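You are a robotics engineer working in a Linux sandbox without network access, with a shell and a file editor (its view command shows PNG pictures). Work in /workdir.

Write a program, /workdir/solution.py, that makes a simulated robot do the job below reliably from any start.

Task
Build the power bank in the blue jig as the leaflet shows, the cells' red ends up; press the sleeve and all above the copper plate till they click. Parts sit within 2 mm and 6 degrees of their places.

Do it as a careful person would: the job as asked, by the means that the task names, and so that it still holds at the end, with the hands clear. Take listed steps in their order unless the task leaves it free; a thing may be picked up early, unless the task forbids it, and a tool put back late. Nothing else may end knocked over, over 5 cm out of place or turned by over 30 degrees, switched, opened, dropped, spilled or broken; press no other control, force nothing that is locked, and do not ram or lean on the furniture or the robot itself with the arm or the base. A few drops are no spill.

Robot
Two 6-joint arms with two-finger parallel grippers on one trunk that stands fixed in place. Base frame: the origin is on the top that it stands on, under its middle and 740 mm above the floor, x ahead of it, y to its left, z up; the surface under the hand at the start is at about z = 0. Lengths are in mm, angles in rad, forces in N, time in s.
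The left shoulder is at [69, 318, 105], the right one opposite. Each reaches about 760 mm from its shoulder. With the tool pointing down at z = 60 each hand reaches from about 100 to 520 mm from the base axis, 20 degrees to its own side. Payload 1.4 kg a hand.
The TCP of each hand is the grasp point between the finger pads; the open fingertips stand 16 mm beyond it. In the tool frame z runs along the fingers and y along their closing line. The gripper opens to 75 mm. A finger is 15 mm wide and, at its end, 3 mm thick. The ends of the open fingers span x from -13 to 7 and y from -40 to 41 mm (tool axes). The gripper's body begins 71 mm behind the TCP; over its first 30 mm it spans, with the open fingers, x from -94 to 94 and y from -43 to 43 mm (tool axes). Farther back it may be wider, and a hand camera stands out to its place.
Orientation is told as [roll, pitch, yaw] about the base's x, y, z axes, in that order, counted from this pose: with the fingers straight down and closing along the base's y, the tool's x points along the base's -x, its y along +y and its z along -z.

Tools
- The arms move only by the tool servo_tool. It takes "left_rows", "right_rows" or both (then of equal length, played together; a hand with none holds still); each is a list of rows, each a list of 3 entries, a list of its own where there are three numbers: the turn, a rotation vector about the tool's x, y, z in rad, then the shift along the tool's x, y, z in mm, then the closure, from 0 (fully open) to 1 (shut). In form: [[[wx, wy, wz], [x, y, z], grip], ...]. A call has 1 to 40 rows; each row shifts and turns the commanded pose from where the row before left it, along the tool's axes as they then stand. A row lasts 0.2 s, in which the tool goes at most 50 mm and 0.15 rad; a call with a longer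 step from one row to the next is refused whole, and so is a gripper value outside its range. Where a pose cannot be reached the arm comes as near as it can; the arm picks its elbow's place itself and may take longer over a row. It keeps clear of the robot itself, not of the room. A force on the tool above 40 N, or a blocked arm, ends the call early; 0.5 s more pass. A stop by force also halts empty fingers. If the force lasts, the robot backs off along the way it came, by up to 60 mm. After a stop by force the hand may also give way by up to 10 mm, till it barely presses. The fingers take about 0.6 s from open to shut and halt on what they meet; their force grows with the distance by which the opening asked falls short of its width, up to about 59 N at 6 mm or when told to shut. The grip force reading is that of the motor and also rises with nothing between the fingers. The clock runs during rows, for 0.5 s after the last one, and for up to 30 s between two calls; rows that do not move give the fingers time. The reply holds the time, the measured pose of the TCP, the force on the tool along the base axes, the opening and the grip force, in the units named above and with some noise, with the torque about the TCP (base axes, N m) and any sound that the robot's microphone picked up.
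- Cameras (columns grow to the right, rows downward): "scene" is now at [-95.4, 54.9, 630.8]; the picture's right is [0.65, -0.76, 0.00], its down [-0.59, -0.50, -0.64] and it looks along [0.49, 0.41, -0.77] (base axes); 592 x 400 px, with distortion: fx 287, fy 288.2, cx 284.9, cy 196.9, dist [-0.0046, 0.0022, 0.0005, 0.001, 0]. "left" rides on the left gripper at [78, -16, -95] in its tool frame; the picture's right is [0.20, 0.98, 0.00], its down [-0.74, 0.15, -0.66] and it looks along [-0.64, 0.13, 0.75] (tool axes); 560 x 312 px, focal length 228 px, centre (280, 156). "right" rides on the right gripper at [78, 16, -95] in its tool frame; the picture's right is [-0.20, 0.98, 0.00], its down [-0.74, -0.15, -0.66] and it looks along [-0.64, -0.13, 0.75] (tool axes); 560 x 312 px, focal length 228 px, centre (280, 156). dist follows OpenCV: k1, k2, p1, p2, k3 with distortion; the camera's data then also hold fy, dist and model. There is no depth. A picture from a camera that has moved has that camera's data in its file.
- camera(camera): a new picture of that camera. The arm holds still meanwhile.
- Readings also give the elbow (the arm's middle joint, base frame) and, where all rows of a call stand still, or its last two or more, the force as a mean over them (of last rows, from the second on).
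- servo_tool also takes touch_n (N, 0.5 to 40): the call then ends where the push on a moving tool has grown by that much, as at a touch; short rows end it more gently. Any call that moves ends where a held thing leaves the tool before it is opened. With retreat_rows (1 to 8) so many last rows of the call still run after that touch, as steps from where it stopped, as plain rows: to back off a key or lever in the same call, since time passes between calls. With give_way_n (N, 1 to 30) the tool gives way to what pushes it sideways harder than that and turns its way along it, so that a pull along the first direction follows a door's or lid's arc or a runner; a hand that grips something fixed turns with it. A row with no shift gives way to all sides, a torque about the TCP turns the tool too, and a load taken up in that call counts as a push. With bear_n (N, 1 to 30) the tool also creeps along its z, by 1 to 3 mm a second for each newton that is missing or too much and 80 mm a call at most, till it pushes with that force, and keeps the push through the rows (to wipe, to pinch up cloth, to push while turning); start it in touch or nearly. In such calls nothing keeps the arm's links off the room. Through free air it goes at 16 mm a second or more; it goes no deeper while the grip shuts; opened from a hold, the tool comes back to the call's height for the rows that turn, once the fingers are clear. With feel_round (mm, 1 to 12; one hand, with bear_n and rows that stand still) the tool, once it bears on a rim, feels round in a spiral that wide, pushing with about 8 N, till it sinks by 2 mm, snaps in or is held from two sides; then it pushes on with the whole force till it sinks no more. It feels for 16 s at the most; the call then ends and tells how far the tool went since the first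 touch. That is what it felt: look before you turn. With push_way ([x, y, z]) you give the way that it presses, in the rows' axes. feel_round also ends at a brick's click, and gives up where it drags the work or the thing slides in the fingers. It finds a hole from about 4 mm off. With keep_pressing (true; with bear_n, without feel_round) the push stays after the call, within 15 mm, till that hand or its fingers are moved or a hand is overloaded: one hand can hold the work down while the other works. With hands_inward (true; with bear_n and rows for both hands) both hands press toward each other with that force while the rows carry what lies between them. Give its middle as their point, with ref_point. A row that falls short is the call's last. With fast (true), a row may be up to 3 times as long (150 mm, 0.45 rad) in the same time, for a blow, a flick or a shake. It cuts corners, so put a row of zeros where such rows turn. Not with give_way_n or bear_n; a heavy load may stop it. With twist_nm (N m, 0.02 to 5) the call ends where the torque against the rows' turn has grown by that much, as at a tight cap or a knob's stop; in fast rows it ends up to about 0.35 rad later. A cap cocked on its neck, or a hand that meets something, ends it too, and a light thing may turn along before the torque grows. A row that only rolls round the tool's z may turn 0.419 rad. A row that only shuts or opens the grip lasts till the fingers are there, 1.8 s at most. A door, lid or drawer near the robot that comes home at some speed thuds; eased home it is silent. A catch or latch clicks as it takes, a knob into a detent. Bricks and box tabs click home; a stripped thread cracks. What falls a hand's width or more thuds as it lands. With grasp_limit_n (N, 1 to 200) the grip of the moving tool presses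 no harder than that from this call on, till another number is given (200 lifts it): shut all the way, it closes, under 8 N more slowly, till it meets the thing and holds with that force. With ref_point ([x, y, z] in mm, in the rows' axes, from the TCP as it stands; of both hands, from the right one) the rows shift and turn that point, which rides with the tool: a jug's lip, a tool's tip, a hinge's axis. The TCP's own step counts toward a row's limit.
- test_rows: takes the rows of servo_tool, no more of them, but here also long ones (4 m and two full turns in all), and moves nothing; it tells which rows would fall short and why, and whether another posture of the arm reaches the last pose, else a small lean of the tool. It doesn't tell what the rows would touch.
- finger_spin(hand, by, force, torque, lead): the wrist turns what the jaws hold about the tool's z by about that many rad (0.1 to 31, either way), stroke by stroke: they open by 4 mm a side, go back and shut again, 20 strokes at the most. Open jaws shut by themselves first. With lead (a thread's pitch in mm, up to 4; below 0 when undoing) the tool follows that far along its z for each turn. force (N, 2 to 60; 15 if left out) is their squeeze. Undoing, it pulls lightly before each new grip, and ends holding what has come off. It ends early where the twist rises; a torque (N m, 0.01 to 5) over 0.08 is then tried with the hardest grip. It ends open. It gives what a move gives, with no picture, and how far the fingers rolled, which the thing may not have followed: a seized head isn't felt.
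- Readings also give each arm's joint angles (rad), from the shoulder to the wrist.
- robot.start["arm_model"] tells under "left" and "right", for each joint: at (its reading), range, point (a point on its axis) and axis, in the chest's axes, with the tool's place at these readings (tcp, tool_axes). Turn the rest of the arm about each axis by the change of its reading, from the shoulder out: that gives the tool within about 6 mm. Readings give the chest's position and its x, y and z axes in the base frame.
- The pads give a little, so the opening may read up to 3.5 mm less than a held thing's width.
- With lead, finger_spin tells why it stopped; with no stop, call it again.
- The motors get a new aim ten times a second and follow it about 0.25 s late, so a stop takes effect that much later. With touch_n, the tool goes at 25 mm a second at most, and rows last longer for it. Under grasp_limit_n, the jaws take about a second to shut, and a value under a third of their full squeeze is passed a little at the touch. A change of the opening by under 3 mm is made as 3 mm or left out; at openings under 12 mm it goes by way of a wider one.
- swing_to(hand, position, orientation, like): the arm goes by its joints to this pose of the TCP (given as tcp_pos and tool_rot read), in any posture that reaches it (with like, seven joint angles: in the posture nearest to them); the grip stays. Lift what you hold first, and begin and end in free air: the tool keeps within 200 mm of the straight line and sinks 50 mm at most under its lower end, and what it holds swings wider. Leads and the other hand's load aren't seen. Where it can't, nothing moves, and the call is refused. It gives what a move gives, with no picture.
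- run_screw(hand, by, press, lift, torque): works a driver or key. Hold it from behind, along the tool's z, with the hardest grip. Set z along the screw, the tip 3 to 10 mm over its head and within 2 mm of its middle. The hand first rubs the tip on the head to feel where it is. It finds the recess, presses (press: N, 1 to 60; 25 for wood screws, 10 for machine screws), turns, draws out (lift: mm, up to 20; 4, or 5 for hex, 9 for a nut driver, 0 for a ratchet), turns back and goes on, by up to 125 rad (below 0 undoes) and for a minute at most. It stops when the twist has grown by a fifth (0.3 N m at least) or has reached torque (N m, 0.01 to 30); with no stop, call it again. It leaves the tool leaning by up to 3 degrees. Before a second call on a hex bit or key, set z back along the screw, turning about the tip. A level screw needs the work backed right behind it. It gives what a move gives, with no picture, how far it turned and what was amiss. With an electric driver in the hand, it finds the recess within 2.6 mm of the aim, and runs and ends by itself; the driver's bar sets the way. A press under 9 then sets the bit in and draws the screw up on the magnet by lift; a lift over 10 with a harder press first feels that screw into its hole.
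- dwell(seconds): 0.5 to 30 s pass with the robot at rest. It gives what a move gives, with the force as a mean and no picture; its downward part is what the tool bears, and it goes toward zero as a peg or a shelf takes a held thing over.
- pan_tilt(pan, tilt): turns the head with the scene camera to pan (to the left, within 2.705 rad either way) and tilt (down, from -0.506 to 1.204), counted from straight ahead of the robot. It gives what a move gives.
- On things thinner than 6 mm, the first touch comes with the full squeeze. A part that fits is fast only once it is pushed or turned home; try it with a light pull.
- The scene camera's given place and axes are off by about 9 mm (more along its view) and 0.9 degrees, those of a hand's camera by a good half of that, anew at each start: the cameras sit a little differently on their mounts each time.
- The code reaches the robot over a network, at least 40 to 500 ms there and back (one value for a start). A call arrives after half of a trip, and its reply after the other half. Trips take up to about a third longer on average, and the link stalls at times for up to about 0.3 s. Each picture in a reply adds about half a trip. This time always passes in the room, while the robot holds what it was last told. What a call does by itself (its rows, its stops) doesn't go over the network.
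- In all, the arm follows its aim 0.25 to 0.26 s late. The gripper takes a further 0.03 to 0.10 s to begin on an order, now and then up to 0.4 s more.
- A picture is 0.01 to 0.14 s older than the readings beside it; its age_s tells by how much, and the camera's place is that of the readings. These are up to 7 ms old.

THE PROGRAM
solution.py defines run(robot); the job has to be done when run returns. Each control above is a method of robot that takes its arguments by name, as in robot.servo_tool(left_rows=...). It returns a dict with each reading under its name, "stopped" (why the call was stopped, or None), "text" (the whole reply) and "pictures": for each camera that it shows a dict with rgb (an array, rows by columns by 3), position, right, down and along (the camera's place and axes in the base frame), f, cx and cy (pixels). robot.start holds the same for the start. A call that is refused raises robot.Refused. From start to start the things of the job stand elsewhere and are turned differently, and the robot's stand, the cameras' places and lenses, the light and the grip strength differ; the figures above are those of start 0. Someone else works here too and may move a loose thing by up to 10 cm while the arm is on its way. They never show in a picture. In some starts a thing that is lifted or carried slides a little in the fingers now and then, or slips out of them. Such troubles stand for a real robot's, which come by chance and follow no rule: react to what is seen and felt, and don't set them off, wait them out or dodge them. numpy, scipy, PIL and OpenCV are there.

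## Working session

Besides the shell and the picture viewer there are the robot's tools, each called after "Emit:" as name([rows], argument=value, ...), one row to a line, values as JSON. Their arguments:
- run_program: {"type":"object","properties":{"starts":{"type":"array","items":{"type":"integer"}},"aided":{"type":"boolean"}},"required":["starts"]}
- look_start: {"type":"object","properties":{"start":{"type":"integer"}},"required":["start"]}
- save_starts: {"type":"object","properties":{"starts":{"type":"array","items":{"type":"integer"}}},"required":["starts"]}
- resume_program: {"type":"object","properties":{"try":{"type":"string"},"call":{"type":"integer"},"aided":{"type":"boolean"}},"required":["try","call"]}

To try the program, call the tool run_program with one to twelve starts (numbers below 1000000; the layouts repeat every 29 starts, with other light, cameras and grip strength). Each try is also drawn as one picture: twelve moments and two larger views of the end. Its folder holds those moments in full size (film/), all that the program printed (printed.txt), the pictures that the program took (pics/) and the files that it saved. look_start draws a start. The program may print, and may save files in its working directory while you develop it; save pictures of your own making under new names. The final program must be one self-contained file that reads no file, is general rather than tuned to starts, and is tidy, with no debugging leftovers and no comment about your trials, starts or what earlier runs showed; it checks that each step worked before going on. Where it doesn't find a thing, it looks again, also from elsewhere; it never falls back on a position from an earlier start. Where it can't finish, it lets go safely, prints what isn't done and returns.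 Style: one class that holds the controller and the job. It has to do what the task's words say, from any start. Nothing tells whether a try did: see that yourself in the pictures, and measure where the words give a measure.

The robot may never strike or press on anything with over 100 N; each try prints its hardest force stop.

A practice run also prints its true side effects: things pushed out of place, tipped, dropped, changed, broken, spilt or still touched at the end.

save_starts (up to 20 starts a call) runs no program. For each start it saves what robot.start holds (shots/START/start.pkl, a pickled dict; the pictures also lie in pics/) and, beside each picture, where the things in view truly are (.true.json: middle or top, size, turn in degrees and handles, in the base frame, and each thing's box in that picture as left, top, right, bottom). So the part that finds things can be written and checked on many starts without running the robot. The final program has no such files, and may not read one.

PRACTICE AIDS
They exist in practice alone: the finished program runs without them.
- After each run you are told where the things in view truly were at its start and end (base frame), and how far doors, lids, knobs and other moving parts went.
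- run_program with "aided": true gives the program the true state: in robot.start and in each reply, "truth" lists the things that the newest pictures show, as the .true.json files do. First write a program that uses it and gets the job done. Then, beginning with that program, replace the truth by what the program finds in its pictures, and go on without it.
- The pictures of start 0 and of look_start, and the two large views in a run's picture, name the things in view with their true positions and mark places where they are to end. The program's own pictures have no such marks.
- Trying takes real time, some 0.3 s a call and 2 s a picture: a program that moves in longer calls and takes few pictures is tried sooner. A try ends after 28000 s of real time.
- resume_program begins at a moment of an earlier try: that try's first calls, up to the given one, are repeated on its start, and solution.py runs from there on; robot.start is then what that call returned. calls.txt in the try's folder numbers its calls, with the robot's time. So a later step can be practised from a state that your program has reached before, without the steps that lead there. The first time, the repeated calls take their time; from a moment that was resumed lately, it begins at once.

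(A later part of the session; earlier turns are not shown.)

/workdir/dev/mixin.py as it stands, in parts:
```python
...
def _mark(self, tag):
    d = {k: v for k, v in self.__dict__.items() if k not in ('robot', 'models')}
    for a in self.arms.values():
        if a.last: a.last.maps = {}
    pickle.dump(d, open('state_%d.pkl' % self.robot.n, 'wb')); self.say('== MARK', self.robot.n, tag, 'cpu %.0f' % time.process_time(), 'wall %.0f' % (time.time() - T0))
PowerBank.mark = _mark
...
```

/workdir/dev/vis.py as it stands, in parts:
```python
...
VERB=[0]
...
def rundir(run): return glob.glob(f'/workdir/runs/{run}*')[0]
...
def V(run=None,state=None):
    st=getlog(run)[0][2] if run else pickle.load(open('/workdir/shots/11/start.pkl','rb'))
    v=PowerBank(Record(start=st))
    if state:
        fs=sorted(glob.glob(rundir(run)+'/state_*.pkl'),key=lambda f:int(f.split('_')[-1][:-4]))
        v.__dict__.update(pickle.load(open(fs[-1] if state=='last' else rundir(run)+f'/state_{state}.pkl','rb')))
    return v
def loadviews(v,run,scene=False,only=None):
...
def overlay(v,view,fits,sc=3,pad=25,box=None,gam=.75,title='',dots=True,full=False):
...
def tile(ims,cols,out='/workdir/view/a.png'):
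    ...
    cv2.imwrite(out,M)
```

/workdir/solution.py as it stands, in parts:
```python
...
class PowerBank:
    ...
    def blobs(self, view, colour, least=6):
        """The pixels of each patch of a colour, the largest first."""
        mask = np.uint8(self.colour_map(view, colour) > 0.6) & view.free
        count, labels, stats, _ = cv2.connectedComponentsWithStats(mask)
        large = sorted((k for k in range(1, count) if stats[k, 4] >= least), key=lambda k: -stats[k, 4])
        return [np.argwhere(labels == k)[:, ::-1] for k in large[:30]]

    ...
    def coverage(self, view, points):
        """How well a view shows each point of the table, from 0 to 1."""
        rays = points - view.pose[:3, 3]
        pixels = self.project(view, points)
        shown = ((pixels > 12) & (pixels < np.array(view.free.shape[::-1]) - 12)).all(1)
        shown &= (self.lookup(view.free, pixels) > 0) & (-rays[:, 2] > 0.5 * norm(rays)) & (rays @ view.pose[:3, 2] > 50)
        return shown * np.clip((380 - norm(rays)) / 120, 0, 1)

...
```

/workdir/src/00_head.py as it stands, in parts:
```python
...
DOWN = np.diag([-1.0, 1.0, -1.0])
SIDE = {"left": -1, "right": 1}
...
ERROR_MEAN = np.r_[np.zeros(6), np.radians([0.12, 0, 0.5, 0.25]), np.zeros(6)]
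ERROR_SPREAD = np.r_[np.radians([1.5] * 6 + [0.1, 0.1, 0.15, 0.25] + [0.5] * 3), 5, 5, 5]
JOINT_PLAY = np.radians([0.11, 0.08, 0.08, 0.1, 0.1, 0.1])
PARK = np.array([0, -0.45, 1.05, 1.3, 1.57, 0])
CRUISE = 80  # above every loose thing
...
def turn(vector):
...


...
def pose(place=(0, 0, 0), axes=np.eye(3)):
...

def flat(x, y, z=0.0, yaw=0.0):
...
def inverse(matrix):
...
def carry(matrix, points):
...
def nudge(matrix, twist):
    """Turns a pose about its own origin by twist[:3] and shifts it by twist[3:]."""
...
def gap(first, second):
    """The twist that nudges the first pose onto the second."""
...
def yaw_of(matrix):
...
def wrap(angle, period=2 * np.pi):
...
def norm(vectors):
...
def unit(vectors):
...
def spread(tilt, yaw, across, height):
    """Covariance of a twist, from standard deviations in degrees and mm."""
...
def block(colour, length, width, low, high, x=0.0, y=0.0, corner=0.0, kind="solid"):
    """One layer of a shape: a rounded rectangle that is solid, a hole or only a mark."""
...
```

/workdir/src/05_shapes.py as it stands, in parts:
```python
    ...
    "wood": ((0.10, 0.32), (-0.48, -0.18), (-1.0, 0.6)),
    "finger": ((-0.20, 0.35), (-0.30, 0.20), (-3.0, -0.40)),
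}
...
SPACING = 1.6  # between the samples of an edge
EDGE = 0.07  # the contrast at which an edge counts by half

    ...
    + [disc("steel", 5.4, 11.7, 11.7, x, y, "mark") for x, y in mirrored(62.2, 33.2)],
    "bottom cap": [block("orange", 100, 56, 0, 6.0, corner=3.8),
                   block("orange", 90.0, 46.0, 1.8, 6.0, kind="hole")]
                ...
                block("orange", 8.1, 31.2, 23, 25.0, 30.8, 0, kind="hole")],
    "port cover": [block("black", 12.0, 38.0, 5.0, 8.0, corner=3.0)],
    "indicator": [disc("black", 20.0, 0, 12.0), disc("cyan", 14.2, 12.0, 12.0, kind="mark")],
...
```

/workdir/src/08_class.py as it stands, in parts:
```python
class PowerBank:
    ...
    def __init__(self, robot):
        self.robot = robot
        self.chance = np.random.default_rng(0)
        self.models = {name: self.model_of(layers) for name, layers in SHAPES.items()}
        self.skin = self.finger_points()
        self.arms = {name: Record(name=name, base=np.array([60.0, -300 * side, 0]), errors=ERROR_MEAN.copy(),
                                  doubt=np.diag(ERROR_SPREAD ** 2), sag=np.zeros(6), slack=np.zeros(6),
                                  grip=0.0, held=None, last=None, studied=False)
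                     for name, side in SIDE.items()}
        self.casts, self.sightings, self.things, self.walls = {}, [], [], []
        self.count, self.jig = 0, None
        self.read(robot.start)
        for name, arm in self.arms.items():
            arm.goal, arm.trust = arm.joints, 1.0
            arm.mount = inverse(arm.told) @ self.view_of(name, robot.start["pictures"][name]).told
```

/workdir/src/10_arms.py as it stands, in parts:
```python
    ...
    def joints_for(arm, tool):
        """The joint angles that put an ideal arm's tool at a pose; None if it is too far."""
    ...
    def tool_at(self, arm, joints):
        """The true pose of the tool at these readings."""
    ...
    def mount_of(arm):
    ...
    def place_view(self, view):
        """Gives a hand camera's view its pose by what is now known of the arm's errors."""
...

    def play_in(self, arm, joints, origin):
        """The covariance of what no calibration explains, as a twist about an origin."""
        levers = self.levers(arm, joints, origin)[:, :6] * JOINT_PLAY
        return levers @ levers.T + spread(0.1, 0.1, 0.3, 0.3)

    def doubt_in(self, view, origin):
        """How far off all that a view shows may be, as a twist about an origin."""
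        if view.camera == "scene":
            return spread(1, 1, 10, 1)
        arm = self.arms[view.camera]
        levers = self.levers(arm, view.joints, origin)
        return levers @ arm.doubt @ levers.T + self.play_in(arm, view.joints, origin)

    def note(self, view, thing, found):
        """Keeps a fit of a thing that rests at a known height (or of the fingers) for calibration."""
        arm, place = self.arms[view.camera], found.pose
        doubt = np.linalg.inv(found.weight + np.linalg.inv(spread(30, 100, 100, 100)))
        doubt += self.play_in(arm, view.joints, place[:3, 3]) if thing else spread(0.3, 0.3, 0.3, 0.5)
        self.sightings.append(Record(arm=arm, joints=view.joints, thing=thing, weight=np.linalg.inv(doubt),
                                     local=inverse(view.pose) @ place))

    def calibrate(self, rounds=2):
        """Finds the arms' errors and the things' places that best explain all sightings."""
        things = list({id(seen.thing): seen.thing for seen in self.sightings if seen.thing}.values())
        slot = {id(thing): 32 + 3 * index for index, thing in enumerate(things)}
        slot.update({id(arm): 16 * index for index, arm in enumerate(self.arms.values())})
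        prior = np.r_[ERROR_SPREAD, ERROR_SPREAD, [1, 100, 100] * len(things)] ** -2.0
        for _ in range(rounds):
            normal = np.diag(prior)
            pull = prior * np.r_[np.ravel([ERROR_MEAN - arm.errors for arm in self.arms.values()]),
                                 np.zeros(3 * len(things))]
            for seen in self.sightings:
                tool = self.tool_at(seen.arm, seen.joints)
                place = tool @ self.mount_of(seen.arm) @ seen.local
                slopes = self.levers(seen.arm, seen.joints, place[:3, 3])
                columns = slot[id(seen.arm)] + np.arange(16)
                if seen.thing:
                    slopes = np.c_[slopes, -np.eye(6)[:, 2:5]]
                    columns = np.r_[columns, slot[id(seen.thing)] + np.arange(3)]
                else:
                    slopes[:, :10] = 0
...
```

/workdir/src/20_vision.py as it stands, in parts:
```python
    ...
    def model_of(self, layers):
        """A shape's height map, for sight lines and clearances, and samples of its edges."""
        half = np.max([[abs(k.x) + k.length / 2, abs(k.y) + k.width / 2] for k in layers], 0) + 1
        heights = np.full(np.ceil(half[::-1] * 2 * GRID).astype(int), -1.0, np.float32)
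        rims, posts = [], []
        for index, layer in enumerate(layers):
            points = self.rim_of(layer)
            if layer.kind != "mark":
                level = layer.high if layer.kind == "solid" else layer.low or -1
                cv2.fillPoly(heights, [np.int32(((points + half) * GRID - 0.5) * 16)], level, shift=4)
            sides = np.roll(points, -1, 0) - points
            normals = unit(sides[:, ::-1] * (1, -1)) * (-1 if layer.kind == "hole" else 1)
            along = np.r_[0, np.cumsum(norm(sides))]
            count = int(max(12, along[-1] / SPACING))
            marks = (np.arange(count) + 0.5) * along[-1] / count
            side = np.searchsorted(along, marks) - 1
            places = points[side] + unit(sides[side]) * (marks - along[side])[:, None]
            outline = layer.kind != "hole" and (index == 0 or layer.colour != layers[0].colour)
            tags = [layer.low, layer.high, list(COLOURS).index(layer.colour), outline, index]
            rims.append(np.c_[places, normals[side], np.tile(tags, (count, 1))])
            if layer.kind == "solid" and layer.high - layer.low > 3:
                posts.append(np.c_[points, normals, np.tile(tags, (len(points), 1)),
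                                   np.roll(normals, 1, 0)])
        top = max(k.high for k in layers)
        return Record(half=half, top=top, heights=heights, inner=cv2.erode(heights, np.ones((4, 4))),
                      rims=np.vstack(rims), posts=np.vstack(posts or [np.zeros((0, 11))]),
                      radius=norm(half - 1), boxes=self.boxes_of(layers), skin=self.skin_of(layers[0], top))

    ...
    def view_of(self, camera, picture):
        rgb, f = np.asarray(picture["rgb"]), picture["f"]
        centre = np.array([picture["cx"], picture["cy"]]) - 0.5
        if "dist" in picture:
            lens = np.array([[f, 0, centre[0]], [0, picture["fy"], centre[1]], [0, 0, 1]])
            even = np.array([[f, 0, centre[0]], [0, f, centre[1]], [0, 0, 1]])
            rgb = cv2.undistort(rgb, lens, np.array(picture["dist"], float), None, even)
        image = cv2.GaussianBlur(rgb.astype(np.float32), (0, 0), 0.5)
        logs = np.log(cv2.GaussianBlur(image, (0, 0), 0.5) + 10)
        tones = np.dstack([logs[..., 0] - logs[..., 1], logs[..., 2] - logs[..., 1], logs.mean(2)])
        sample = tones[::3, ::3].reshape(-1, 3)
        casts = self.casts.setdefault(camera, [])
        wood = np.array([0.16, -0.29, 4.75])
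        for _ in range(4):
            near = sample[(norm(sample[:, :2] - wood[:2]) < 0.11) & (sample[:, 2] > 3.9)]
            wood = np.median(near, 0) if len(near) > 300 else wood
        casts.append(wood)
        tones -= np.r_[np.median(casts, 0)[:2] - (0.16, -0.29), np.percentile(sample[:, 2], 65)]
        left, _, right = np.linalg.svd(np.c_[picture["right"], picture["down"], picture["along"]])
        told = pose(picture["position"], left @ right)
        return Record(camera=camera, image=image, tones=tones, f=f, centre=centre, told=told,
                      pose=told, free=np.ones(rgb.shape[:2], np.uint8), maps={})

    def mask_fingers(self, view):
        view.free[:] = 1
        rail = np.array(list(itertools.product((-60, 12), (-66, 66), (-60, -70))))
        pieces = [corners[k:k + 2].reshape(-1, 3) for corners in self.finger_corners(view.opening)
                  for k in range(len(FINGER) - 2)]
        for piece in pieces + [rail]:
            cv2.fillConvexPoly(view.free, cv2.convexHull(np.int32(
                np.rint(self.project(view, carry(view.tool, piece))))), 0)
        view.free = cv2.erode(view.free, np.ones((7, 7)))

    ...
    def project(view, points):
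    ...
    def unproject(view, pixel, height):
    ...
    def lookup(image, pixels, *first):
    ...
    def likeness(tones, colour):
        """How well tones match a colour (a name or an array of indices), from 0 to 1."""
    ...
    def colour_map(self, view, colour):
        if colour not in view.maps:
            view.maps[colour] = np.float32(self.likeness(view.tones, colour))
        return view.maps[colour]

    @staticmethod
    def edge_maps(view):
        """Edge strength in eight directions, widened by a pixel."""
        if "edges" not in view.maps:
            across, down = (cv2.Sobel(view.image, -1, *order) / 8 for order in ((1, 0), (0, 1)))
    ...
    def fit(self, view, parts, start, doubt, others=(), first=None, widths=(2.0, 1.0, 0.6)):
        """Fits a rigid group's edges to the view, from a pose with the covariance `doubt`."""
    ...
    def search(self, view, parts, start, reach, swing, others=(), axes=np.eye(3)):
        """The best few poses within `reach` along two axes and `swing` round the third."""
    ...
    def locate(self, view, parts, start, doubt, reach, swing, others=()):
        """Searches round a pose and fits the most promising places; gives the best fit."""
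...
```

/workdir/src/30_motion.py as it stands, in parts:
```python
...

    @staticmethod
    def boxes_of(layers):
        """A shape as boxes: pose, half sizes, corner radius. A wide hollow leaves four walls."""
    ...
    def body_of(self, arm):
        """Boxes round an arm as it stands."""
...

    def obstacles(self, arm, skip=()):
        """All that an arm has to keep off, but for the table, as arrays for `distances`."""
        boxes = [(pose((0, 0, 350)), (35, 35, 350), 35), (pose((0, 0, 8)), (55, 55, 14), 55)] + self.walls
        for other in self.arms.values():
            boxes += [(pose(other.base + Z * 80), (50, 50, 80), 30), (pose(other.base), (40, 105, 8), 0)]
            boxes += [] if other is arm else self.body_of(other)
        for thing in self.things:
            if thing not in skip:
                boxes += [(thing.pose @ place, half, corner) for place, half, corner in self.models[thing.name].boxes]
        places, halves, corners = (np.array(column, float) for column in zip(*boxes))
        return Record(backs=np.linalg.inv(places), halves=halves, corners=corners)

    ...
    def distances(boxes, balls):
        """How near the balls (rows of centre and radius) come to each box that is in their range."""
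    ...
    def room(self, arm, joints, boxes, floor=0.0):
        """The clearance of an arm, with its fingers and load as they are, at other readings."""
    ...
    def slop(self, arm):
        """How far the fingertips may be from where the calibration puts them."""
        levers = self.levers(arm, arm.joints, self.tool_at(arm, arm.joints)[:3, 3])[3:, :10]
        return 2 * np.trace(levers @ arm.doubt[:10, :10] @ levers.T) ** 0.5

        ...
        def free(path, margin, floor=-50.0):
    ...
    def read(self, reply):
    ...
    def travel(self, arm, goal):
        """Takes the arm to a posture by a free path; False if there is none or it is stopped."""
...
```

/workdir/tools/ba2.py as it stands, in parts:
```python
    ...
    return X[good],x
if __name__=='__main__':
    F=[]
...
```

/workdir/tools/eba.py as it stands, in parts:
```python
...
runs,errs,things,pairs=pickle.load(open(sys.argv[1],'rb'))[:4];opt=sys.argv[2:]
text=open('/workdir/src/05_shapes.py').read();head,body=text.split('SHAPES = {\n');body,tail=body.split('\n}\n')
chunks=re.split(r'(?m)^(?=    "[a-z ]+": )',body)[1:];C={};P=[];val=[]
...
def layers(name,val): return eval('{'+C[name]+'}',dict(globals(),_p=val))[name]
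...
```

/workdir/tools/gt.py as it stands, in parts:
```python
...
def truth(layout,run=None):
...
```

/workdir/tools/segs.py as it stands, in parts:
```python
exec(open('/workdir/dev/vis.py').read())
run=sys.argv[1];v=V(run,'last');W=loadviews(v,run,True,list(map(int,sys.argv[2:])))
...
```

View /workdir/view/a.png

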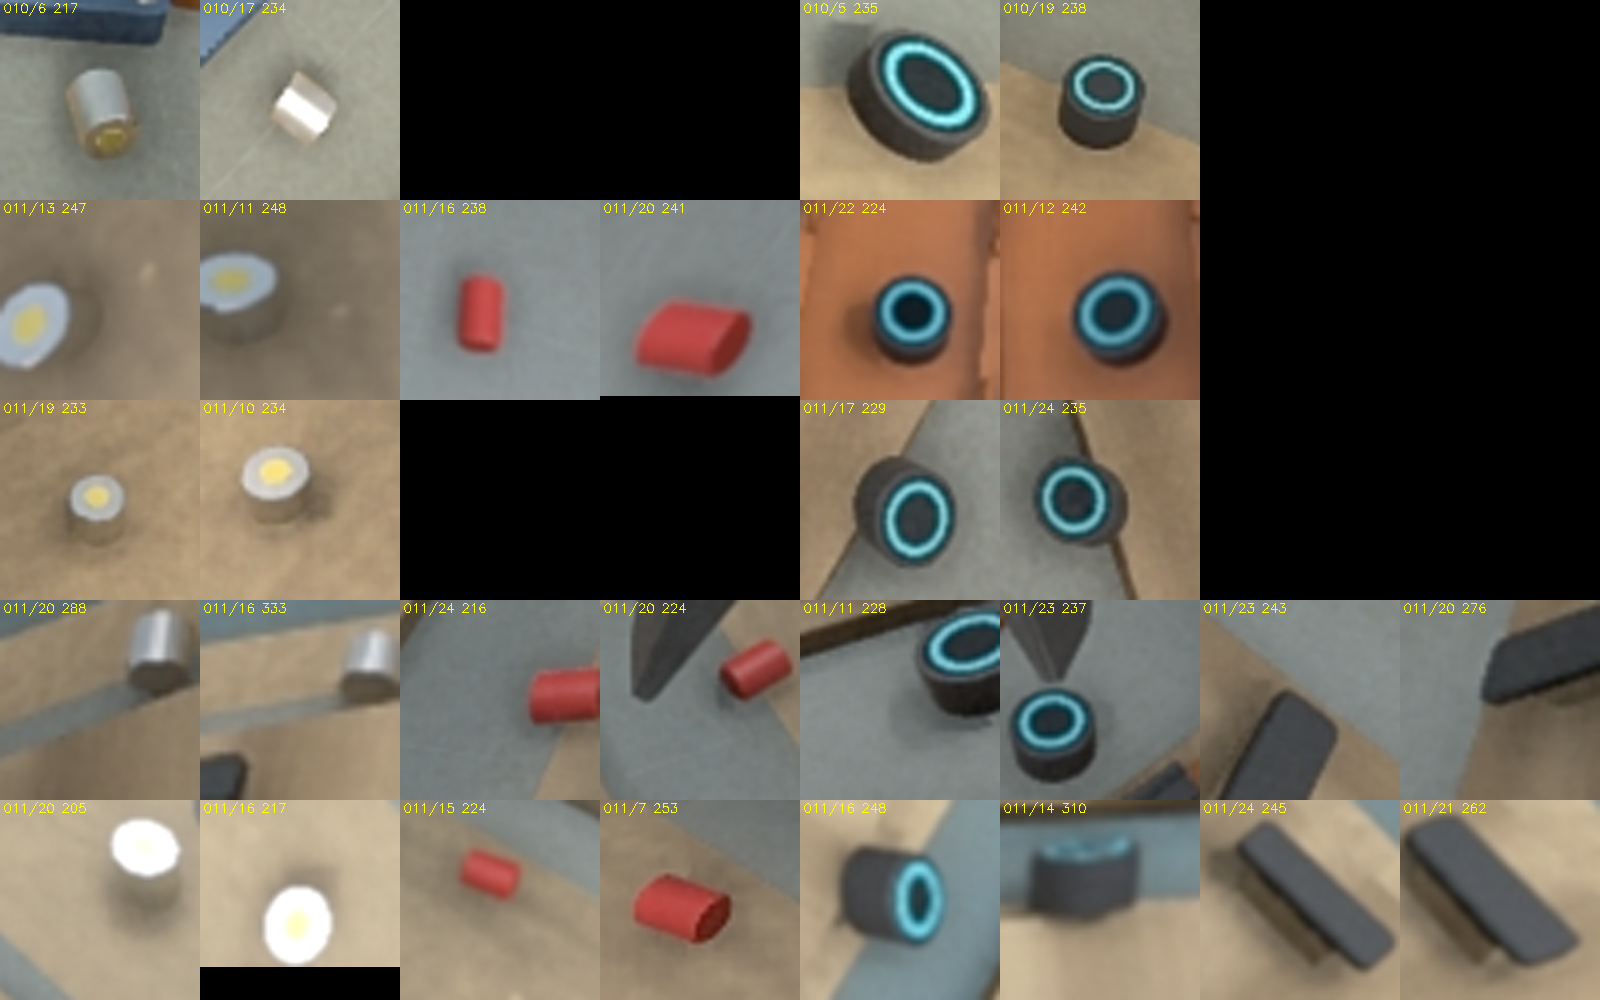

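```bash
cd /workdir; python - <<'E'
s=open('src/10_arms.py').read()
i=s.index("    def play_in(")
s=s[:i]+'''    def play_in(self, arm, joints, origin):
        """The covariance of what no calibration explains, as a twist about an origin."""
        levers = self.levers(arm, joints, origin)[:, :6] * JOINT_PLAY
        return levers @ levers.T + spread(0.1, 0.1, 0.3, 0.3)

    def doubt_in(self, view, thing):
        """The covariance of the twist from where a view should show a thing to where it does."""
        arm, origin = self.arms[view.camera], thing.pose[:3, 3]
        slopes, columns = self.levers(arm, view.joints, origin), arm.slot + np.arange(16)
        if thing.slot:
            slopes, columns = np.c_[slopes, -np.eye(6)[:, 2:]], np.r_[columns, thing.slot + np.arange(4)]
        own = spread(thing.wobble, 0.3, 0.3, 0.1) if thing.slot else spread(thing.wobble, 5, 10, thing.loft)
        return slopes @ self.doubt[np.ix_(columns, columns)] @ slopes.T + self.play_in(arm, view.joints, origin) + own

    def note(self, view, thing, found):
        """Keeps a fit of a thing at rest, or with None of the fingers, for the calibration."""
        doubt = np.linalg.inv(found.weight + np.linalg.inv(spread(30, 100, 100, 100)))
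        doubt += spread(max(thing.wobble, 0.2), 0.2, 0.2, 0.2) if thing else spread(0.3, 0.3, 0.3, 0.5)
        if not view.seen:
            self.sightings.append(Record(arm=self.arms[view.camera], joints=view.joints, seen=view.seen))
        view.seen.append(Record(thing=thing, local=inverse(view.pose) @ found.pose, weight=np.linalg.inv(doubt),
                                trust=1.0))

    def equations(self, sighting):
        """One picture's share of the normal equations, with the arm's play in it taken out."""
        arm = sighting.arm
        tool = self.tool_at(arm, sighting.joints)
        camera, levers = tool @ self.mount_of(arm), self.levers(arm, sighting.joints, tool[:3, 3])
        count = len(sighting.seen)
        slopes, misses = np.zeros((count, 6, 22 + 4 * count)), np.zeros((count, 6))
        columns = list(arm.slot + np.arange(16))
        for index, seen in enumerate(sighting.seen):
            place, shift = camera @ seen.local, np.eye(6)
            shift[3:, :3] = np.cross(place[:3, 3] - tool[:3, 3], np.eye(3))
            if seen.thing:
                slopes[index, :, :22] = np.c_[shift, shift @ levers]
                slopes[index, 2:, 22 + 4 * index:][:, :4] = -np.eye(4)
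            else:
                slopes[index, :, 16:22] = shift @ levers[:, 10:]
            misses[index] = gap(place, seen.thing.pose if seen.thing else tool)
            columns += list((seen.thing.slot if seen.thing else 0) + np.arange(4))
        weights = np.array([seen.weight for seen in sighting.seen])
        weighed = slopes.transpose(0, 2, 1) @ weights * np.array([seen.trust for seen in sighting.seen])[:, None, None]
        normal, pull = (weighed @ slopes).sum(0), (weighed @ misses[..., None]).sum(0)[:, 0]
        play = np.linalg.inv(normal[:6, :6] + np.linalg.inv(self.play_in(arm, sighting.joints, tool[:3, 3])))
        for seen, rest, weight in zip(sighting.seen, misses - slopes[..., :6] @ play @ pull[:6], weights):
            seen.misfit = rest @ weight @ rest
        return (np.array(columns), normal[6:, 6:] - normal[6:, :6] @ play @ normal[:6, 6:],
                pull[6:] - normal[6:, :6] @ play @ pull[:6])

    def calibrate(self, rounds=2):
        """Finds the arms' errors and the things' places that best explain all sightings."""
        all_seen = [seen for sighting in self.sightings for seen in sighting.seen]
        things = list({seen.thing.number: seen.thing for seen in all_seen if seen.thing}.values())
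        for index, thing in enumerate(things):
            thing.slot = 32 + 4 * index
        prior = np.r_[ERROR_SPREAD, ERROR_SPREAD, np.ravel([(1, 100, 100, thing.loft) for thing in things])] ** -2.0
        for number in range(rounds):
            normal = np.diag(prior)
            pull = prior * np.r_[np.ravel([ERROR_MEAN - arm.errors for arm in self.arms.values()]),
                                 np.ravel([(0, 0, 0, thing.level - thing.pose[2, 3]) for thing in things])]
            for columns, own_normal, own_pull in map(self.equations, self.sightings):
                np.add.at(normal, np.ix_(columns, columns), own_normal)
                np.add.at(pull, columns, own_pull)
            self.doubt = np.linalg.inv(normal)
            step = self.doubt @ pull
            for arm in self.arms.values():
                arm.errors = arm.errors + step[arm.slot:][:16]
            for thing in things:
                thing.pose = nudge(thing.pose, np.r_[0, 0, step[thing.slot:][:4]])
            for seen in all_seen if number else []:
                seen.trust = 1 / (1 + seen.misfit / 15)
'''
open('src/10_arms.py','w').write(s)

s=open('src/08_class.py').read()
s=s.replace("doubt=np.diag(ERROR_SPREAD ** 2), ","slot=8 + 8 * side, ")
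s=s.replace("self.count, self.jig = 0, None","self.count, self.jig, self.doubt = 0, None, np.diag(np.tile(ERROR_SPREAD, 2) ** 2)")
open('src/08_class.py','w').write(s)
s=open('src/30_motion.py').read()
s=s.replace("""        return 2 * np.trace(levers @ arm.doubt[:10, :10] @ levers.T) ** 0.5""","""        return 2 * np.trace(levers @ self.doubt[arm.slot:, arm.slot:][:10, :10] @ levers.T) ** 0.5""")
open('src/30_motion.py','w').write(s)
s=open('src/20_vision.py').read()
s=s.replace("maps={})","maps={}, seen=[])")
s=s.replace("""outline = layer.kind != "hole" and (index == 0 or layer.colour != layers[0].colour)""","""outline = layer.kind != "hole" and (index == 0 or layer.colour != layers[0].colour)
            outline = outline and layer.colour not in ("steel", "wood")""")
s=s.replace("""        if colour not in view.maps:
            view.maps[colour] = np.float32(self.likeness(view.tones, colour))
""","""        if colour not in view.maps:
            tones = view.tones
            if colour == "glint":
                light = np.uint8(np.clip(tones[::2, ::2, 2] * 80 + 128, 0, 255))
                round_about = cv2.resize(cv2.medianBlur(light, 21), view.free.shape[::-1]) / 80 - 1.6
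                tones = tones - round_about[..., None] * Z
            view.maps[colour] = np.float32(self.likeness(tones, colour))
""")
s=s.replace("rail = np.array(list(itertools.product((-60, 12), (-66, 66), (-60, -70))))","rail = np.array(list(itertools.product((-30, 12), (-62, 62), (-60, -70))))")
open('src/20_vision.py','w').write(s)
s=open('src/05_shapes.py').read()
s=s.replace('''    "finger":''','''    "glint": ((-0.30, 0.20), (-0.60, 0.25), (0.22, 3.0)),
    "finger":''')
s=s.replace('block("black", 12.0, 38.0, 5.0, 8.0, corner=3.0)]','block("black", 13.0, 35.0, 5.5, 8.0, corner=3.0), block("black", 7.4, 30.4, 0, 5.5)]')
s+='''
# The parts in the order of the leaflet.
#   turns: in how many ways round it fits (0: any); level: the height at which it is kept;
#   cues: colour, height and size of the patches that give it away.
PARTS = {
    "bottom cap": Record(turns=2, level=0, cues=[("orange", 4, 75)]),
    "spring plate": Record(turns=2, level=16, cues=[("white", 1, 62)]),
    "cell frame": Record(turns=2, level=0, cues=[("black", 25, 80)]),
    "cell": Record(turns=0, level=0, cues=[("red", 65, 9), ("green", 32, 30)]),
    "sleeve": Record(turns=2, level=0, cues=[("grey", 35, 85)]),
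    "copper plate": Record(turns=2, level=16, cues=[("copper", 1, 50)]),
    "board": Record(turns=1, level=16, cues=[("blue", 2, 45)]),
    "button": Record(turns=0, level=0, cues=[("red", 7, 12)]),
    "torch": Record(turns=0, level=0, cues=[("glint", 12, 10)]),
    "indicator": Record(turns=0, level=0, cues=[("cyan", 12, 9), ("black", 7, 18)]),
    "top cap": Record(turns=1, level=0, cues=[("orange", 18, 80)]),
    "port cover": Record(turns=2, level=16, cues=[("black", 7, 22)]),
}
CELLS = 8
'''
open('src/05_shapes.py','w').write(s)
E
cat > src/40_survey.py <<'E'
    # ------------------------------------------------------------------ things

    def add(self, name, place, loft=0.3, wobble=0.0, proof=1.0):
        """Enters a thing, with the doubt in its height and tilt. Records compare by their number."""
        self.count += 1
        self.things.append(Record(number=self.count, name=name, pose=place, level=place[2, 3], loft=loft,
                                  wobble=wobble, proof=proof, built=False, slot=None))
        return self.things[-1]

    def middle(self, thing):
        return carry(thing.pose, Z * self.models[thing.name].top / 2)

    def around(self, thing=None):
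        """The other things, as shapes that may hide one."""
        return [(other.name, other.pose) for other in self.things if other is not thing and other.name != "tray"]

    def missing(self):
        """The names of the parts of which too few are known for sure."""
        names = [thing.name for thing in self.things if thing.proof >= SURE]
        return [name for name in PARTS if names.count(name) < (CELLS if name == "cell" else 1)]

    def look(self, arm):
        view = self.view_of(arm.name, self.robot.camera(camera=arm.name)["pictures"][arm.name])
        view.joints, view.opening = self.joints_for(arm, view.told @ inverse(arm.mount)), arm.opening
        arm.joints = view.joints
        self.place_view(view)
        self.mask_fingers(view)
        return view

    def shows(self, view, point, limit=360):
        pixel, ray = self.project(view, point), point - view.pose[:3, 3]
        inside = (pixel > -15).all() and (pixel < np.array(view.free.shape[::-1]) + 15).all()
        return inside and norm(ray) < limit and ray @ view.pose[:3, 2] > 40

    def sight(self, view, thing, least=3.0):
        """Looks for a known thing in a view, as far round its place as that is in doubt."""
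        parts, others, doubt = [(thing.name, np.eye(4))], self.around(thing), self.doubt_in(view, thing)
        reach = 2.5 * np.sqrt(np.diag(doubt)[3:].max())
        first, widths = thing.pose, (2, 1, 0.6)
        if max(reach, least) > 3:
            swing = 0 if self.models[thing.name].radius < 15 else min(2.5 * doubt[2, 2] ** 0.5, 0.25)
            doubt = doubt + spread(0, least / 2, least / 2, 0)
            first = self.locate(view, parts, first, doubt, np.clip(reach, least, 70), swing, others).pose
            widths = (3, 2, 1, 0.6) if reach > 20 else widths
        return self.fit(view, parts, thing.pose, doubt, others, first, widths)

    def review(self, view, things):
        """Sights things in a view; what it confirms gains proof and serves the calibration."""
        for thing in things:
            if self.shows(view, self.middle(thing)):
                found = self.sight(view, thing)
                self.say("  sight", thing.name, thing.number, found.score, found.share, gap(thing.pose, found.pose)[2:] * [57, 1, 1, 1])
                if found.share > 0.5 and not thing.built:
                    thing.proof = min(thing.proof + (found.score - FAIR) * found.share, 1.0)
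                if found.share > 0.4 and found.score > FAIR:
                    self.note(view, thing, found)
                elif thing.proof < 0 and thing is not self.jig:
                    self.things.remove(thing)
        if view.seen:
            self.calibrate()
            self.place_view(view)

    def cover(self, view, mask, points, margin=2):
        """Blanks the hull of some points in a mask of the view."""
        points = points[(points - view.pose[:3, 3]) @ view.pose[:3, 2] > 15]
        if len(points) > 2:
            hull = cv2.convexHull(np.int32(np.rint(self.project(view, points))))
            cv2.fillConvexPoly(mask, hull, 0)
            cv2.polylines(mask, [hull], True, 0, 2 * margin)

    def unexplained(self, view):
        """A mask of what a view shows of the table, but for the known things that fill their outline."""
        mask, corners = view.free.copy(), np.array(list(itertools.product((-1, 1), repeat=3)))
        for place, half, _ in self.fixtures(self.arms[view.camera]):
            if max(half) < 400:
                edges = np.linspace(corners * (1, 1, -1), corners, 8).reshape(-1, 3)
                self.cover(view, mask, carry(place, edges * half * (0.85, 0.85, 1)), 0)
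        for thing in self.things:
            if thing.name not in ("jig", "bottom cap", "rack", "tray") and thing.proof > 0.1:
                self.cover(view, mask, carry(thing.pose, self.models[thing.name].skin))
        return mask

    def blobs(self, view, colour, mask, least=6):
        """The pixels of each patch of a colour, the largest first."""
        patches = np.uint8(self.colour_map(view, colour) > 0.6) & mask
        if colour == "grey":
            patches = cv2.morphologyEx(patches, cv2.MORPH_OPEN, np.ones((7, 7)))
        count, labels, stats, _ = cv2.connectedComponentsWithStats(patches)
        large = sorted((k for k in range(1, count) if stats[k, 4] >= least), key=lambda k: -stats[k, 4])
        return [np.argwhere(labels == k)[:, ::-1] for k in large[:40]]

    def lying(self, name, point, yaw):
        """The pose of a round part on its side, with its middle over a point and its top along a yaw."""
        model = self.models[name]
        return flat(*point, yaw) @ pose((-model.top / 2, 0, model.half[0] - 1), turn(Y * np.pi / 2))

    def guesses(self, view, name, blob, height):
        """The poses that a patch suggests for a part, each with how far to search in yaw."""
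        part = PARTS[name]
        spot = self.unproject(view, blob.mean(0), part.level + height)[:2]
        points = np.array([self.unproject(view, pixel, part.level + min(height, 9))[:2] for pixel in blob[::len(blob) // 60 + 1]])
        axis = np.linalg.eigh(np.cov(points.T))[1][:, 1]
        yaw = np.arctan2(axis[1], axis[0])
        if part.turns:
            yaw -= np.pi / 2 * (name == "port cover")
            swing = np.pi / 2 if height > 15 else 0.35
            return [(flat(*spot, part.level, yaw + k * np.pi), swing) for k in range(3 - part.turns)]
        yaws = yaw + np.arange(0, 6.2, np.pi if name == "cell" else np.pi / 4) if height < 40 else []
        return [(flat(*spot), 0)] + [(self.lying(name, (*points.mean(0), 0), yaw), 0) for yaw in yaws]

    def on_table(self, point):
        return (-60 < point[0] < self.jig.pose[0, 3] + 340 and -400 < point[1] - self.jig.pose[1, 3] < 560
                and self.distances(self.boxes(self.walls), np.r_[point[:2], 5, 0][None]).min() > 3)

    def discover(self, view, name, mask):
        """Looks for more parts of one kind in the unexplained parts of a view."""
        part, model = PARTS[name], self.models[name]
        small = model.radius < 15 and name != "cell"
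        loft, wobble = (5.0, 4.0) if small else (1.0 if part.level else 0.3, 0.0)
        for colour, height, size in part.cues:
            for blob in self.blobs(view, colour, mask):
                spot = self.unproject(view, blob.mean(0), part.level + height)
                ray = spot - view.pose[:3, 3]
                extent = np.sqrt(len(blob) * (unit(ray) @ view.pose[:3, 2]) ** 3) * norm(ray) / view.f
                if not (0.5 < extent / size < 1.7 and norm(ray) < 360 and self.on_table(spot)) or self.lookup(mask, blob).mean() < 0.5:
                    continue
                doubt = spread(wobble + 0.3, 20, 10, loft + 0.7)
                reach = 4 if model.radius < 15 else 10 + height / 3
                found = max((self.locate(view, [(name, np.eye(4))], place, doubt, reach, swing, self.around())
                             for place, swing in self.guesses(view, name, blob, height)), key=lambda fit: fit.score * min(1, fit.share + 0.3))
                self.say("  guess", name, colour, extent / size, found.score, found.share, found.pose[:3, 3], found.pose[2, 2])
                if found.score > FAIR + 0.05 and found.share > 0.55 and self.claim(view, name, found, loft, wobble):
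                    self.cover(view, mask, carry(found.pose, model.skin))

    def rested(self, name, place, level):
        """The pose on a level support that is nearest to a fitted one."""
        if abs(place[2, 2]) > 0.7:
            return flat(*place[:2, 3], level, yaw_of(place))
        middle = carry(place, Z * self.models[name].top / 2)
        return self.lying(name, (*middle[:2], level), np.arctan2(place[1, 2], place[0, 2]))

    def claim(self, view, name, found, loft, wobble):
        """Enters a newly fitted part, unless a better proven thing takes up its room."""
        thing = self.add(name, self.rested(name, found.pose, PARTS[name].level), loft, wobble, (found.score - FAIR) * found.share)
        for other in self.things[:-1]:
            sizes = [min(self.models[each.name].half) - 1 for each in (thing, other)]
            inside = other.name in ("jig", "bottom cap", "rack", "tray") and sizes[0] < 15 or other.name == "tray"
            if norm((self.middle(thing) - self.middle(other))[:2]) < 0.8 * sum(sizes) and not inside:
                self.things.remove(thing if other.proof >= thing.proof or other.built else other)
                if thing not in self.things:
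                    return False
        self.note(view, thing, found)
        self.say("  NEW", name, thing.number, thing.proof)
        return True

    def scan(self, view):
        """Takes from a view all that it tells of the arm's errors and of the things on the table."""
        large = [thing for thing in self.things if self.models[thing.name].radius > 30]
        small = [thing for thing in self.things if thing not in large]
        self.review(view, large)
        self.review(view, small)
        mask = self.unexplained(view)
        for name in sorted(self.missing(), key=lambda name: -self.models[name].radius * self.models[name].top):
            self.discover(view, name, mask)
        self.calibrate(1)

    # ------------------------------------------------------------------ survey

    def find_jig(self, views):
        fits = []
        for view in views:
            for blob in self.blobs(view, "blue", view.free, 250)[:6]:
                place = self.unproject(view, blob.mean(0), 10)
                if 100 < place[0] < 450:
                    fits.append(self.locate(view, [("jig", np.eye(4))], flat(*place[:2], 0, -np.pi / 2),
                                            spread(1, 10, 20, 8), 25, 0.2))
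        best = max(fits, key=lambda found: found.score * found.share, default=None)
        if best is None or best.score < 0.25:
            return None
        return self.add("jig", flat(*best.pose[:2, 3], 0, yaw_of(best.pose)), 0.1)

    def find_walls(self, views, margin):
        """Boxes for the wall at the table's left end and for the leaflets that lean at its back."""
        x, y = self.jig.pose[:2, 3]
        ahead, across = np.arange(x + 170, x + 400, 2.0), np.arange(y - 1000, y + 800, 4.0)
        grid = np.dstack([*np.meshgrid(ahead, across, indexing="ij"), np.zeros((len(ahead), len(across)))])
        maps = {colour: np.max([cv2.remap(self.colour_map(view, colour), np.float32(self.project(view, grid - X * back)), None, cv2.INTER_LINEAR)
                                for view in views], 0) > 0.5 for colour, back in (("white", 0), ("wood", 200))}
        wall = max(across[maps["wood"].mean(0) > 0.3].max(initial=0), y + 450)
        boxes = [(pose((0, wall - margin + 500, 0)), (2000, 500, 2000), 0)]
        white = cv2.morphologyEx(np.uint8(maps["white"] & (across < wall - 30)), cv2.MORPH_OPEN, np.ones((3, 3)))
        white = cv2.morphologyEx(white, cv2.MORPH_CLOSE, np.ones((25, 9)))
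        count, labels = cv2.connectedComponents(cv2.morphologyEx(white, cv2.MORPH_OPEN, np.ones((30, 25))))
        for sheet in (labels == k for k in range(1, count)):
            foot = np.where(sheet.any(0), ahead[sheet.argmax(0)], np.inf)
            front = foot < np.percentile(foot[sheet.any(0)], 25) + 14
            slope, offset = np.polyfit(across[front], foot[front], 1)
            low, high = across[front][[0, -1]]
            place = flat(offset + slope * (low + high) / 2, (low + high) / 2, 0, -slope) @ pose(axes=turn(Y * LEAFLET_LEAN))
            boxes.append((place @ pose((60 - margin, 0, 140)), (60, (high - low) / 2 + margin + 5, 200), 0))
        return boxes

    def viewpoint(self, arm, target, distance):
        """A random posture, or None, from which the camera has a point in front of the fingers."""
        outward = unit((target - arm.base) * (1, 1, 0))
        spot = carry(self.mount_of(arm), unit(np.array([0, -0.28, 1])) * distance)
        yaw, lean, roll = self.chance.uniform((-1.7, -0.3, -0.25), (1.7, 0.8, 0.25))
        axes = turn(np.cross(outward, Z) * lean) @ turn(outward * roll) @ turn(Z * (np.arctan2(*outward[1::-1]) + yaw)) @ DOWN
        return self.reach(arm, pose(target - axes @ spot, axes), 0.08)

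    def sight_fingers(self, view):
        free, view.free = view.free, np.ones_like(view.free)
        parts, doubt = [("fingers", np.eye(4))], spread(0.8, 0.8, 6, 6)
        fits = [self.fit(view, parts, view.tool, doubt, first=first, widths=(3, 2, 1, 0.6))
                for first in self.search(view, parts, view.tool, 14, 0, axes=view.pose[:3, :3])]
        found, view.free = max(fits, key=lambda found: found.score), free
        if found.score > 0.5:
            self.note(view, None, found)

    def study(self, arm):
        """Calibrates an arm on pictures of the jig and of its own fingers, which it returns."""
        views, target = [], self.jig.pose[:3, 3]
        for distance in (330, 270, 230, 200, 200):
            boxes, margin = self.obstacles(arm), min(self.slop(arm), 45) + 8
            postures = []
            for extra in np.repeat(np.arange(0, 200, 20), 60):
                joints = self.viewpoint(arm, target, distance + extra)
                if joints is not None and self.room(arm, joints, boxes, CRUISE - 5) > margin:
                    postures.append(joints)
                    if len(postures) == (25 if views else 1):
                        break
            postures.sort(key=lambda joints: -min([norm((joints - view.joints) * (2, 1, 1, 1, 2, 0.6)) for view in views] + [9]))
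            if any(self.travel(arm, joints) for joints in postures[:4]):
                views.append(self.look(arm))
                self.learn(views[-1])
        arm.last, arm.studied = views[-1], True
        return views

    def learn(self, view):
        self.sight_fingers(view)
        found = self.sight(view, self.jig)
        if found.score > FAIR and found.share > 0.4:
            self.note(view, self.jig, found)
        self.calibrate(3)

    def rescan(self, view):
        """Scans a view that was taken before its arm was calibrated."""
        self.place_view(view)
        self.mask_fingers(view)
        view.seen[:] = [seen for seen in view.seen if not seen.thing]
        self.sightings = [sighting for sighting in self.sightings if sighting.seen]
        self.scan(view)

    def coverage(self, view, points):
        """How well a view shows each point of the table, from 0 to 1."""
        rays = points - view.pose[:3, 3]
        pixels = self.project(view, points)
        shown = ((pixels > 12) & (pixels < np.array(view.free.shape[::-1]) - 12)).all(1)
        shown &= (self.lookup(view.free, pixels) > 0) & (-rays[:, 2] > 0.5 * norm(rays)) & (rays @ view.pose[:3, 2] > 50)
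        return shown * np.clip((380 - norm(rays)) / 120, 0, 1)

E
python - <<'E'
s=open('/workdir/src/30_motion.py').read()
i=s.index("    def obstacles(");j=s.index("    @staticmethod\n    def distances")
s=s[:i]+'''    def fixtures(self, arm):
        """Boxes for the mast, the arms' feet, the other arm, the wall and the leaflets."""
        boxes = [(pose((0, 0, 350)), (35, 35, 350), 35), (pose((0, 0, 8)), (55, 55, 14), 55)] + self.walls
        for other in self.arms.values():
            boxes += [(pose(other.base + Z * 80), (50, 50, 80), 30), (pose(other.base), (40, 105, 8), 0)]
            boxes += [] if other is arm else self.body_of(other)
        return boxes

    @staticmethod
    def boxes(boxes):
        places, halves, corners = (np.array(column, float) for column in zip(*boxes))
        return Record(backs=np.linalg.inv(places), halves=halves, corners=corners)

    def obstacles(self, arm, skip=()):
        """All that an arm has to keep off, but for the table, as arrays for `distances`."""
        return self.boxes(self.fixtures(arm) + [(thing.pose @ place, half, corner) for thing in self.things if thing not in skip
                                                for place, half, corner in self.models[thing.name].boxes])

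'''+s[j:]
open('/workdir/src/30_motion.py','w').write(s)
s=open('/workdir/src/05_shapes.py').read()
s=s.replace("EDGE = 0.07","FAIR, SURE = 0.33, 0.3  # the score of a fit that tells nothing; the proof that settles a thing\nLEAFLET_LEAN = 0.52\nEDGE = 0.07")
open('/workdir/src/05_shapes.py','w').write(s)
E
cat > tools/replay.py <<'E'
"""replay.py run [v] : offline survey on logged pictures"""
exec(open('/workdir/dev/vis.py').read());exec(open('/workdir/tools/gt.py').read())
def replay(run,study=5,upto=99):
    v=V(run);W=loadviews(v,run,True);S=[w for w in W if w.camera=='scene'];H=[w for w in W if w.camera!='scene']
    for a in v.arms.values(): a.joints=PARK
    v.jig=v.find_jig(S);v.walls=v.find_walls(S,0);n={h:[] for h in SIDE};first=None
    for w in H[:upto]:
        VERB[0] and print('PIC',w.name,w.camera)
        for a in v.arms.values(): a.joints=w.joints if a.name==w.camera else PARK
        v.place_view(w);v.mask_fingers(w);n[w.camera].append(w)
        if len(n[w.camera])<=study:
            v.learn(w)
            if min(map(len,n.values()))==study:
                for u in n[w.camera]+n['left' if w.camera=='right' else 'right'][:study]:
                    VERB[0] and print('RE',u.name,u.camera)
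                    for a in v.arms.values(): a.joints=u.joints if a.name==u.camera else PARK
                    v.rescan(u)
        elif min(map(len,n.values()))>=study: v.scan(w)
        if first is None and not v.missing(): first=w.k
    return v,W,first
def report(run,v,first):
    T=truth(int(rundir(run).split('start')[-1]),rundir(run));used=set();out=[];E=[]
    for n,p,t in T:
        c=[(norm(v.middle(x)-p),x) for x in v.things if x.name==n];d,x=min(c,key=lambda e:e[0],default=(999,None))
        if d>20: out.append(f'MISS {n} {p} tilt {t["tilt"]}');continue
        used.add(x.number);E.append(v.middle(x)-p);til=np.degrees(np.arccos(x.pose[2,2]))
        if x.proof<.5 or abs(til-t['tilt'])>10 or (PARTS[n].turns and abs(wrap(np.degrees(yaw_of(x.pose))-t['yaw']-90*(n=='port cover')*0,360/PARTS[n].turns))>4): out.append(f'{n} proof {x.proof:.2f} tilt {til:.0f}/{t["tilt"]} yaw {np.degrees(yaw_of(x.pose)):.0f}/{t["yaw"]}')
    E=np.array(E);print(run,'complete at',first,'missing',v.missing(),'err mean',E.mean(0),'sd',E.std(0),'max',np.abs(E-E.mean(0)).max(0),'cpu %.0f'%time.process_time())
    for o in out+[f'extra {x.name} {v.middle(x).round()} {x.proof:.2f} up {x.pose[2,2]:.1f}' for x in v.things if x.number not in used and x.name!='jig']: print('    ',o)
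if __name__=='__main__' and len(sys.argv)>1:
    VERB[0]='v' in sys.argv
    for run in [a for a in sys.argv[1:] if a!='v']:
        v,W,first=replay(run,7 if run.startswith('010') else 5);report(run,v,first)
        print('     walls',[(p[:3,3].round(),np.round(h[1])) for p,h,c in v.walls],'jig',v.jig.pose[:2,3])
E
python tools/replay.py 011_start35 v > /tmp/o.txt; tail -12 /tmp/o.txt; grep -E "guess|NEW|RE |PIC" /tmp/o.txt | cut -c1-110 | head -90
```

```text
011_start35 complete at None missing ['cell', 'sleeve'] err mean [-4.13  6.32 -0.55] sd [3.69 2.25 0.59] max [6.12 3.47 1.1 ] cpu 22
     MISS spring plate [184.  11.  18.] tilt 0
     MISS cell [429. 444.  33.] tilt 0
     cell proof 0.26 tilt 0/0 yaw -9/-72.0
     cell proof 0.34 tilt 0/0 yaw 5/-64.0
     cell proof 0.29 tilt 0/0 yaw 9/-159.0
     cell proof 0.29 tilt 0/0 yaw 23/-54.0
     sleeve proof 0.07 tilt 0/0 yaw -159/-160.0
     board proof 0.48 tilt 0/0 yaw -88/-89.0
     extra spring plate [184.  35.  18.] 1.00 up 1.0
     extra port cover [344. -76.  19.] 0.91 up 1.0
     walls [(array([   0., 1271.,    0.]), np.int64(500)), (array([ 631., -463.,   92.]), np.float64(75.0)), (array([710., 341.,  92.]), np.float64(79.0)), (array([739.,  21.,  92.]), np.float64(59.0))] jig [256.79 214.84]
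PIC 011/3 right
PIC 011/4 right
PIC 011/5 right
PIC 011/6 right
PIC 011/7 right
PIC 011/8 left
PIC 011/9 left
PIC 011/10 left
PIC 011/11 left
PIC 011/12 left
RE 011/8 left
  guess top cap orange 0.69 0.37 0.86 [327.73 191.47  -0.13] 1.0
  guess cell red 0.94 0.52 0.83 [139.76 182.78   0.  ] 1.0
  NEW cell 2 0.16
  guess cell red 0.85 0.07 1.0 [351.13  85.9   -0.03] 1.0
  guess cell red 0.68 0.5 1.0 [195.98 184.24  -0.16] 1.0
  NEW cell 3 0.17
  guess copper plate copper 1.12 0.17 0.98 [329.64 197.17  16.42] 1.0
  guess indicator black 0.7 0.21 1.0 [214.87 242.76  10.68] 0.18
  guess port cover black 0.91 0.22 1.0 [203.53 349.32  16.12] 1.0
  guess port cover black 0.74 0.25 1.0 [131.6  376.74  15.88] 1.0
  guess port cover black 0.65 0.29 0.62 [311.49  28.26  16.01] 1.0
  guess port cover black 0.53 0.3 0.94 [212.27 219.69  16.16] 1.0
  guess torch glint 1.55 0.13 1.0 [181.17 388.9    7.78] 0.06
  guess torch glint 1.1 0.57 1.0 [140.17 325.21  -3.48] 1.0
  NEW torch 4 0.24
  guess torch glint 0.51 0.36 1.0 [144.15 396.7    8.46] 0.03
RE 011/9 left
  guess sleeve grey 0.75 0.39 0.61 [382.29 356.39  -0.51] 1.0
  NEW sleeve 5 0.04
  guess top cap orange 0.65 0.28 0.88 [349.9  209.87   0.26] 1.0
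  guess top cap orange 0.74 0.8 0.71 [449.88 195.14  -0.38] 1.0
  NEW top cap 6 0.33
  guess cell red 0.65 0.19 0.64 [370.85 155.6   -0.05] 1.0
  guess bottom cap orange 0.75 0.55 0.83 [352.32 201.56  -0.38] 1.0
  NEW bottom cap 7 0.18
  guess indicator black 1.44 0.21 1.0 [254.01 287.71  11.01] 0.17
  guess indicator black 0.57 0.43 0.89 [217.79 202.39  10.15] 0.1
  NEW indicator 8 0.09
  guess indicator black 0.87 0.18 1.0 [280.9   75.3   13.57] -0.09
  guess port cover black 1.08 0.36 1.0 [250.49 293.38  16.71] 1.0
  guess port cover black 0.66 0.28 1.0 [269.11  96.26  15.97] 1.0
  guess torch glint 1.01 0.25 0.87 [283.87 318.84   1.64] 0.12
  guess torch glint 1.54 0.21 1.0 [308.56 187.16   7.53] 0.03
  guess torch glint 0.9 0.24 1.0 [147.16 175.72   5.42] -0.0
  guess torch glint 0.58 0.41 0.7 [216.72 271.81   6.04] 0.12
  NEW torch 9 0.06
  guess torch glint 0.92 0.07 0.44 [181.74  93.69  10.59] -0.0
  guess torch glint 1.05 0.1 0.52 [381.27 150.15   4.07] -0.0
RE 011/10 left
  guess sleeve grey 0.67 0.31 0.26 [386.21 353.15   0.18] 1.0
  guess cell frame black 0.53 0.2 0.52 [386.2  327.69  -0.01] 1.0
  guess cell red 0.91 0.07 0.81 [386.88  79.72  -0.04] 1.0
  guess cell green 0.96 0.57 1.0 [160.01 420.79  -0.53] 1.0
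  NEW cell 10 0.24
  guess copper plate copper 0.89 0.05 0.72 [346.89 202.51  16.18] 1.0
  guess copper plate copper 0.58 0.13 0.56 [349.2  171.37  15.9 ] 1.0
  guess indicator cyan 1.11 0.18 0.88 [355.97  44.04  12.86] -0.05
  guess indicator cyan 1.31 0.16 0.46 [235.25 175.47   8.64] -0.02
  guess indicator cyan 0.72 0.23 0.42 [343.75  49.41   5.25] 0.99
  guess indicator cyan 1.22 0.45 0.88 [344.8  203.02   5.11] 1.0
  NEW indicator 11 0.11
  guess port cover black 0.74 0.0 0.0 [409.81 371.07  16.  ] 1.0
  guess button red 0.95 0.84 1.0 [468.52  60.5  -14.09] -0.06
  NEW button 12 0.51
RE 011/11 left
  guess sleeve grey 0.84 0.37 0.54 [412.29 342.86  -0.92] 1.0
  guess copper plate copper 1.07 0.21 0.96 [332.34 199.88  17.5 ] 1.0
  guess indicator black 1.07 0.28 0.86 [264.61 287.96   6.57] 0.16
  guess indicator black 0.7 0.55 0.93 [216.08 235.77   9.68] 0.33
  NEW indicator 13 0.21
  guess port cover black 1.3 0.42 1.0 [350.32 303.99  16.02] 1.0
  NEW port cover 14 0.09
  guess port cover black 0.8 0.28 0.61 [256.61 292.08  15.58] 1.0
  guess spring plate white 0.98 0.05 1.0 [375.09 112.66  16.21] 1.0
RE 011/12 left
  guess cell red 0.74 0.15 0.79 [403.12 116.54   0.  ] 1.0
  guess copper plate copper 1.25 0.18 0.88 [343.4  205.7   16.03] 1.0
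  guess copper plate copper 0.75 0.54 0.57 [261.87  17.04  16.95] 1.0
  NEW copper plate 15 0.12
  guess port cover black 1.05 0.23 1.0 [295.26 229.73  16.18] 1.0
  guess spring plate white 1.04 0.05 0.56 [422.14  85.99  16.15] 1.0
  guess spring plate white 0.65 0.59 0.66 [182.94  36.87  17.51] 1.0
  NEW spring plate 16 0.17
RE 011/3 right
  guess port cover black 0.59 0.17 1.0 [226.35 146.99  15.92] 1.0
RE 011/4 right
  guess sleeve grey 0.74 0.47 0.5 [411.58 335.36  -0.98] 1.0
  guess copper plate copper 0.68 0.07 0.71 [328.64 201.62  15.62] 1.0
  guess port cover black 0.78 0.29 1.0 [306.88 194.69  16.11] 1.0
```

```bash
cd /workdir; cat > /tmp/t.py <<'E'
exec(open('/workdir/tools/replay.py').read().split("if __name__")[0])
v,W,first=replay('011_start35');ims=[]
for name,n in (('cell',4),('sleeve',2),('indicator',1),('port cover',1)):
    C=[]
    for w in W:
        if w.camera=='scene': continue
        v.place_view(w)
        for t in v.things:
            if t.name==name and v.shows(w,v.middle(t),260):
                f=v.sight(w,t)
                if f.share>.8: C.append((norm(v.middle(t)-w.pose[:3,3]),w,f))
    for d,w,f in sorted(C,key=lambda e:e[0])[:n]: ims.append(overlay(v,w,[f],box=(400,400),pad=6,title='%s %.0f %.2f'%(w.name,d,f.score)))
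tile(ims,4)
S=[w for w in W if w.camera=='scene']
tile([overlay(v,w,[],1,full=True) for w in S]+[np.uint8(np.dstack([v.colour_map(w,'white'),v.colour_map(w,'wood'),0*w.free])*255) for w in S],2,'view/b.png')
E
python /tmp/t.py
```

```text
(no output)
```

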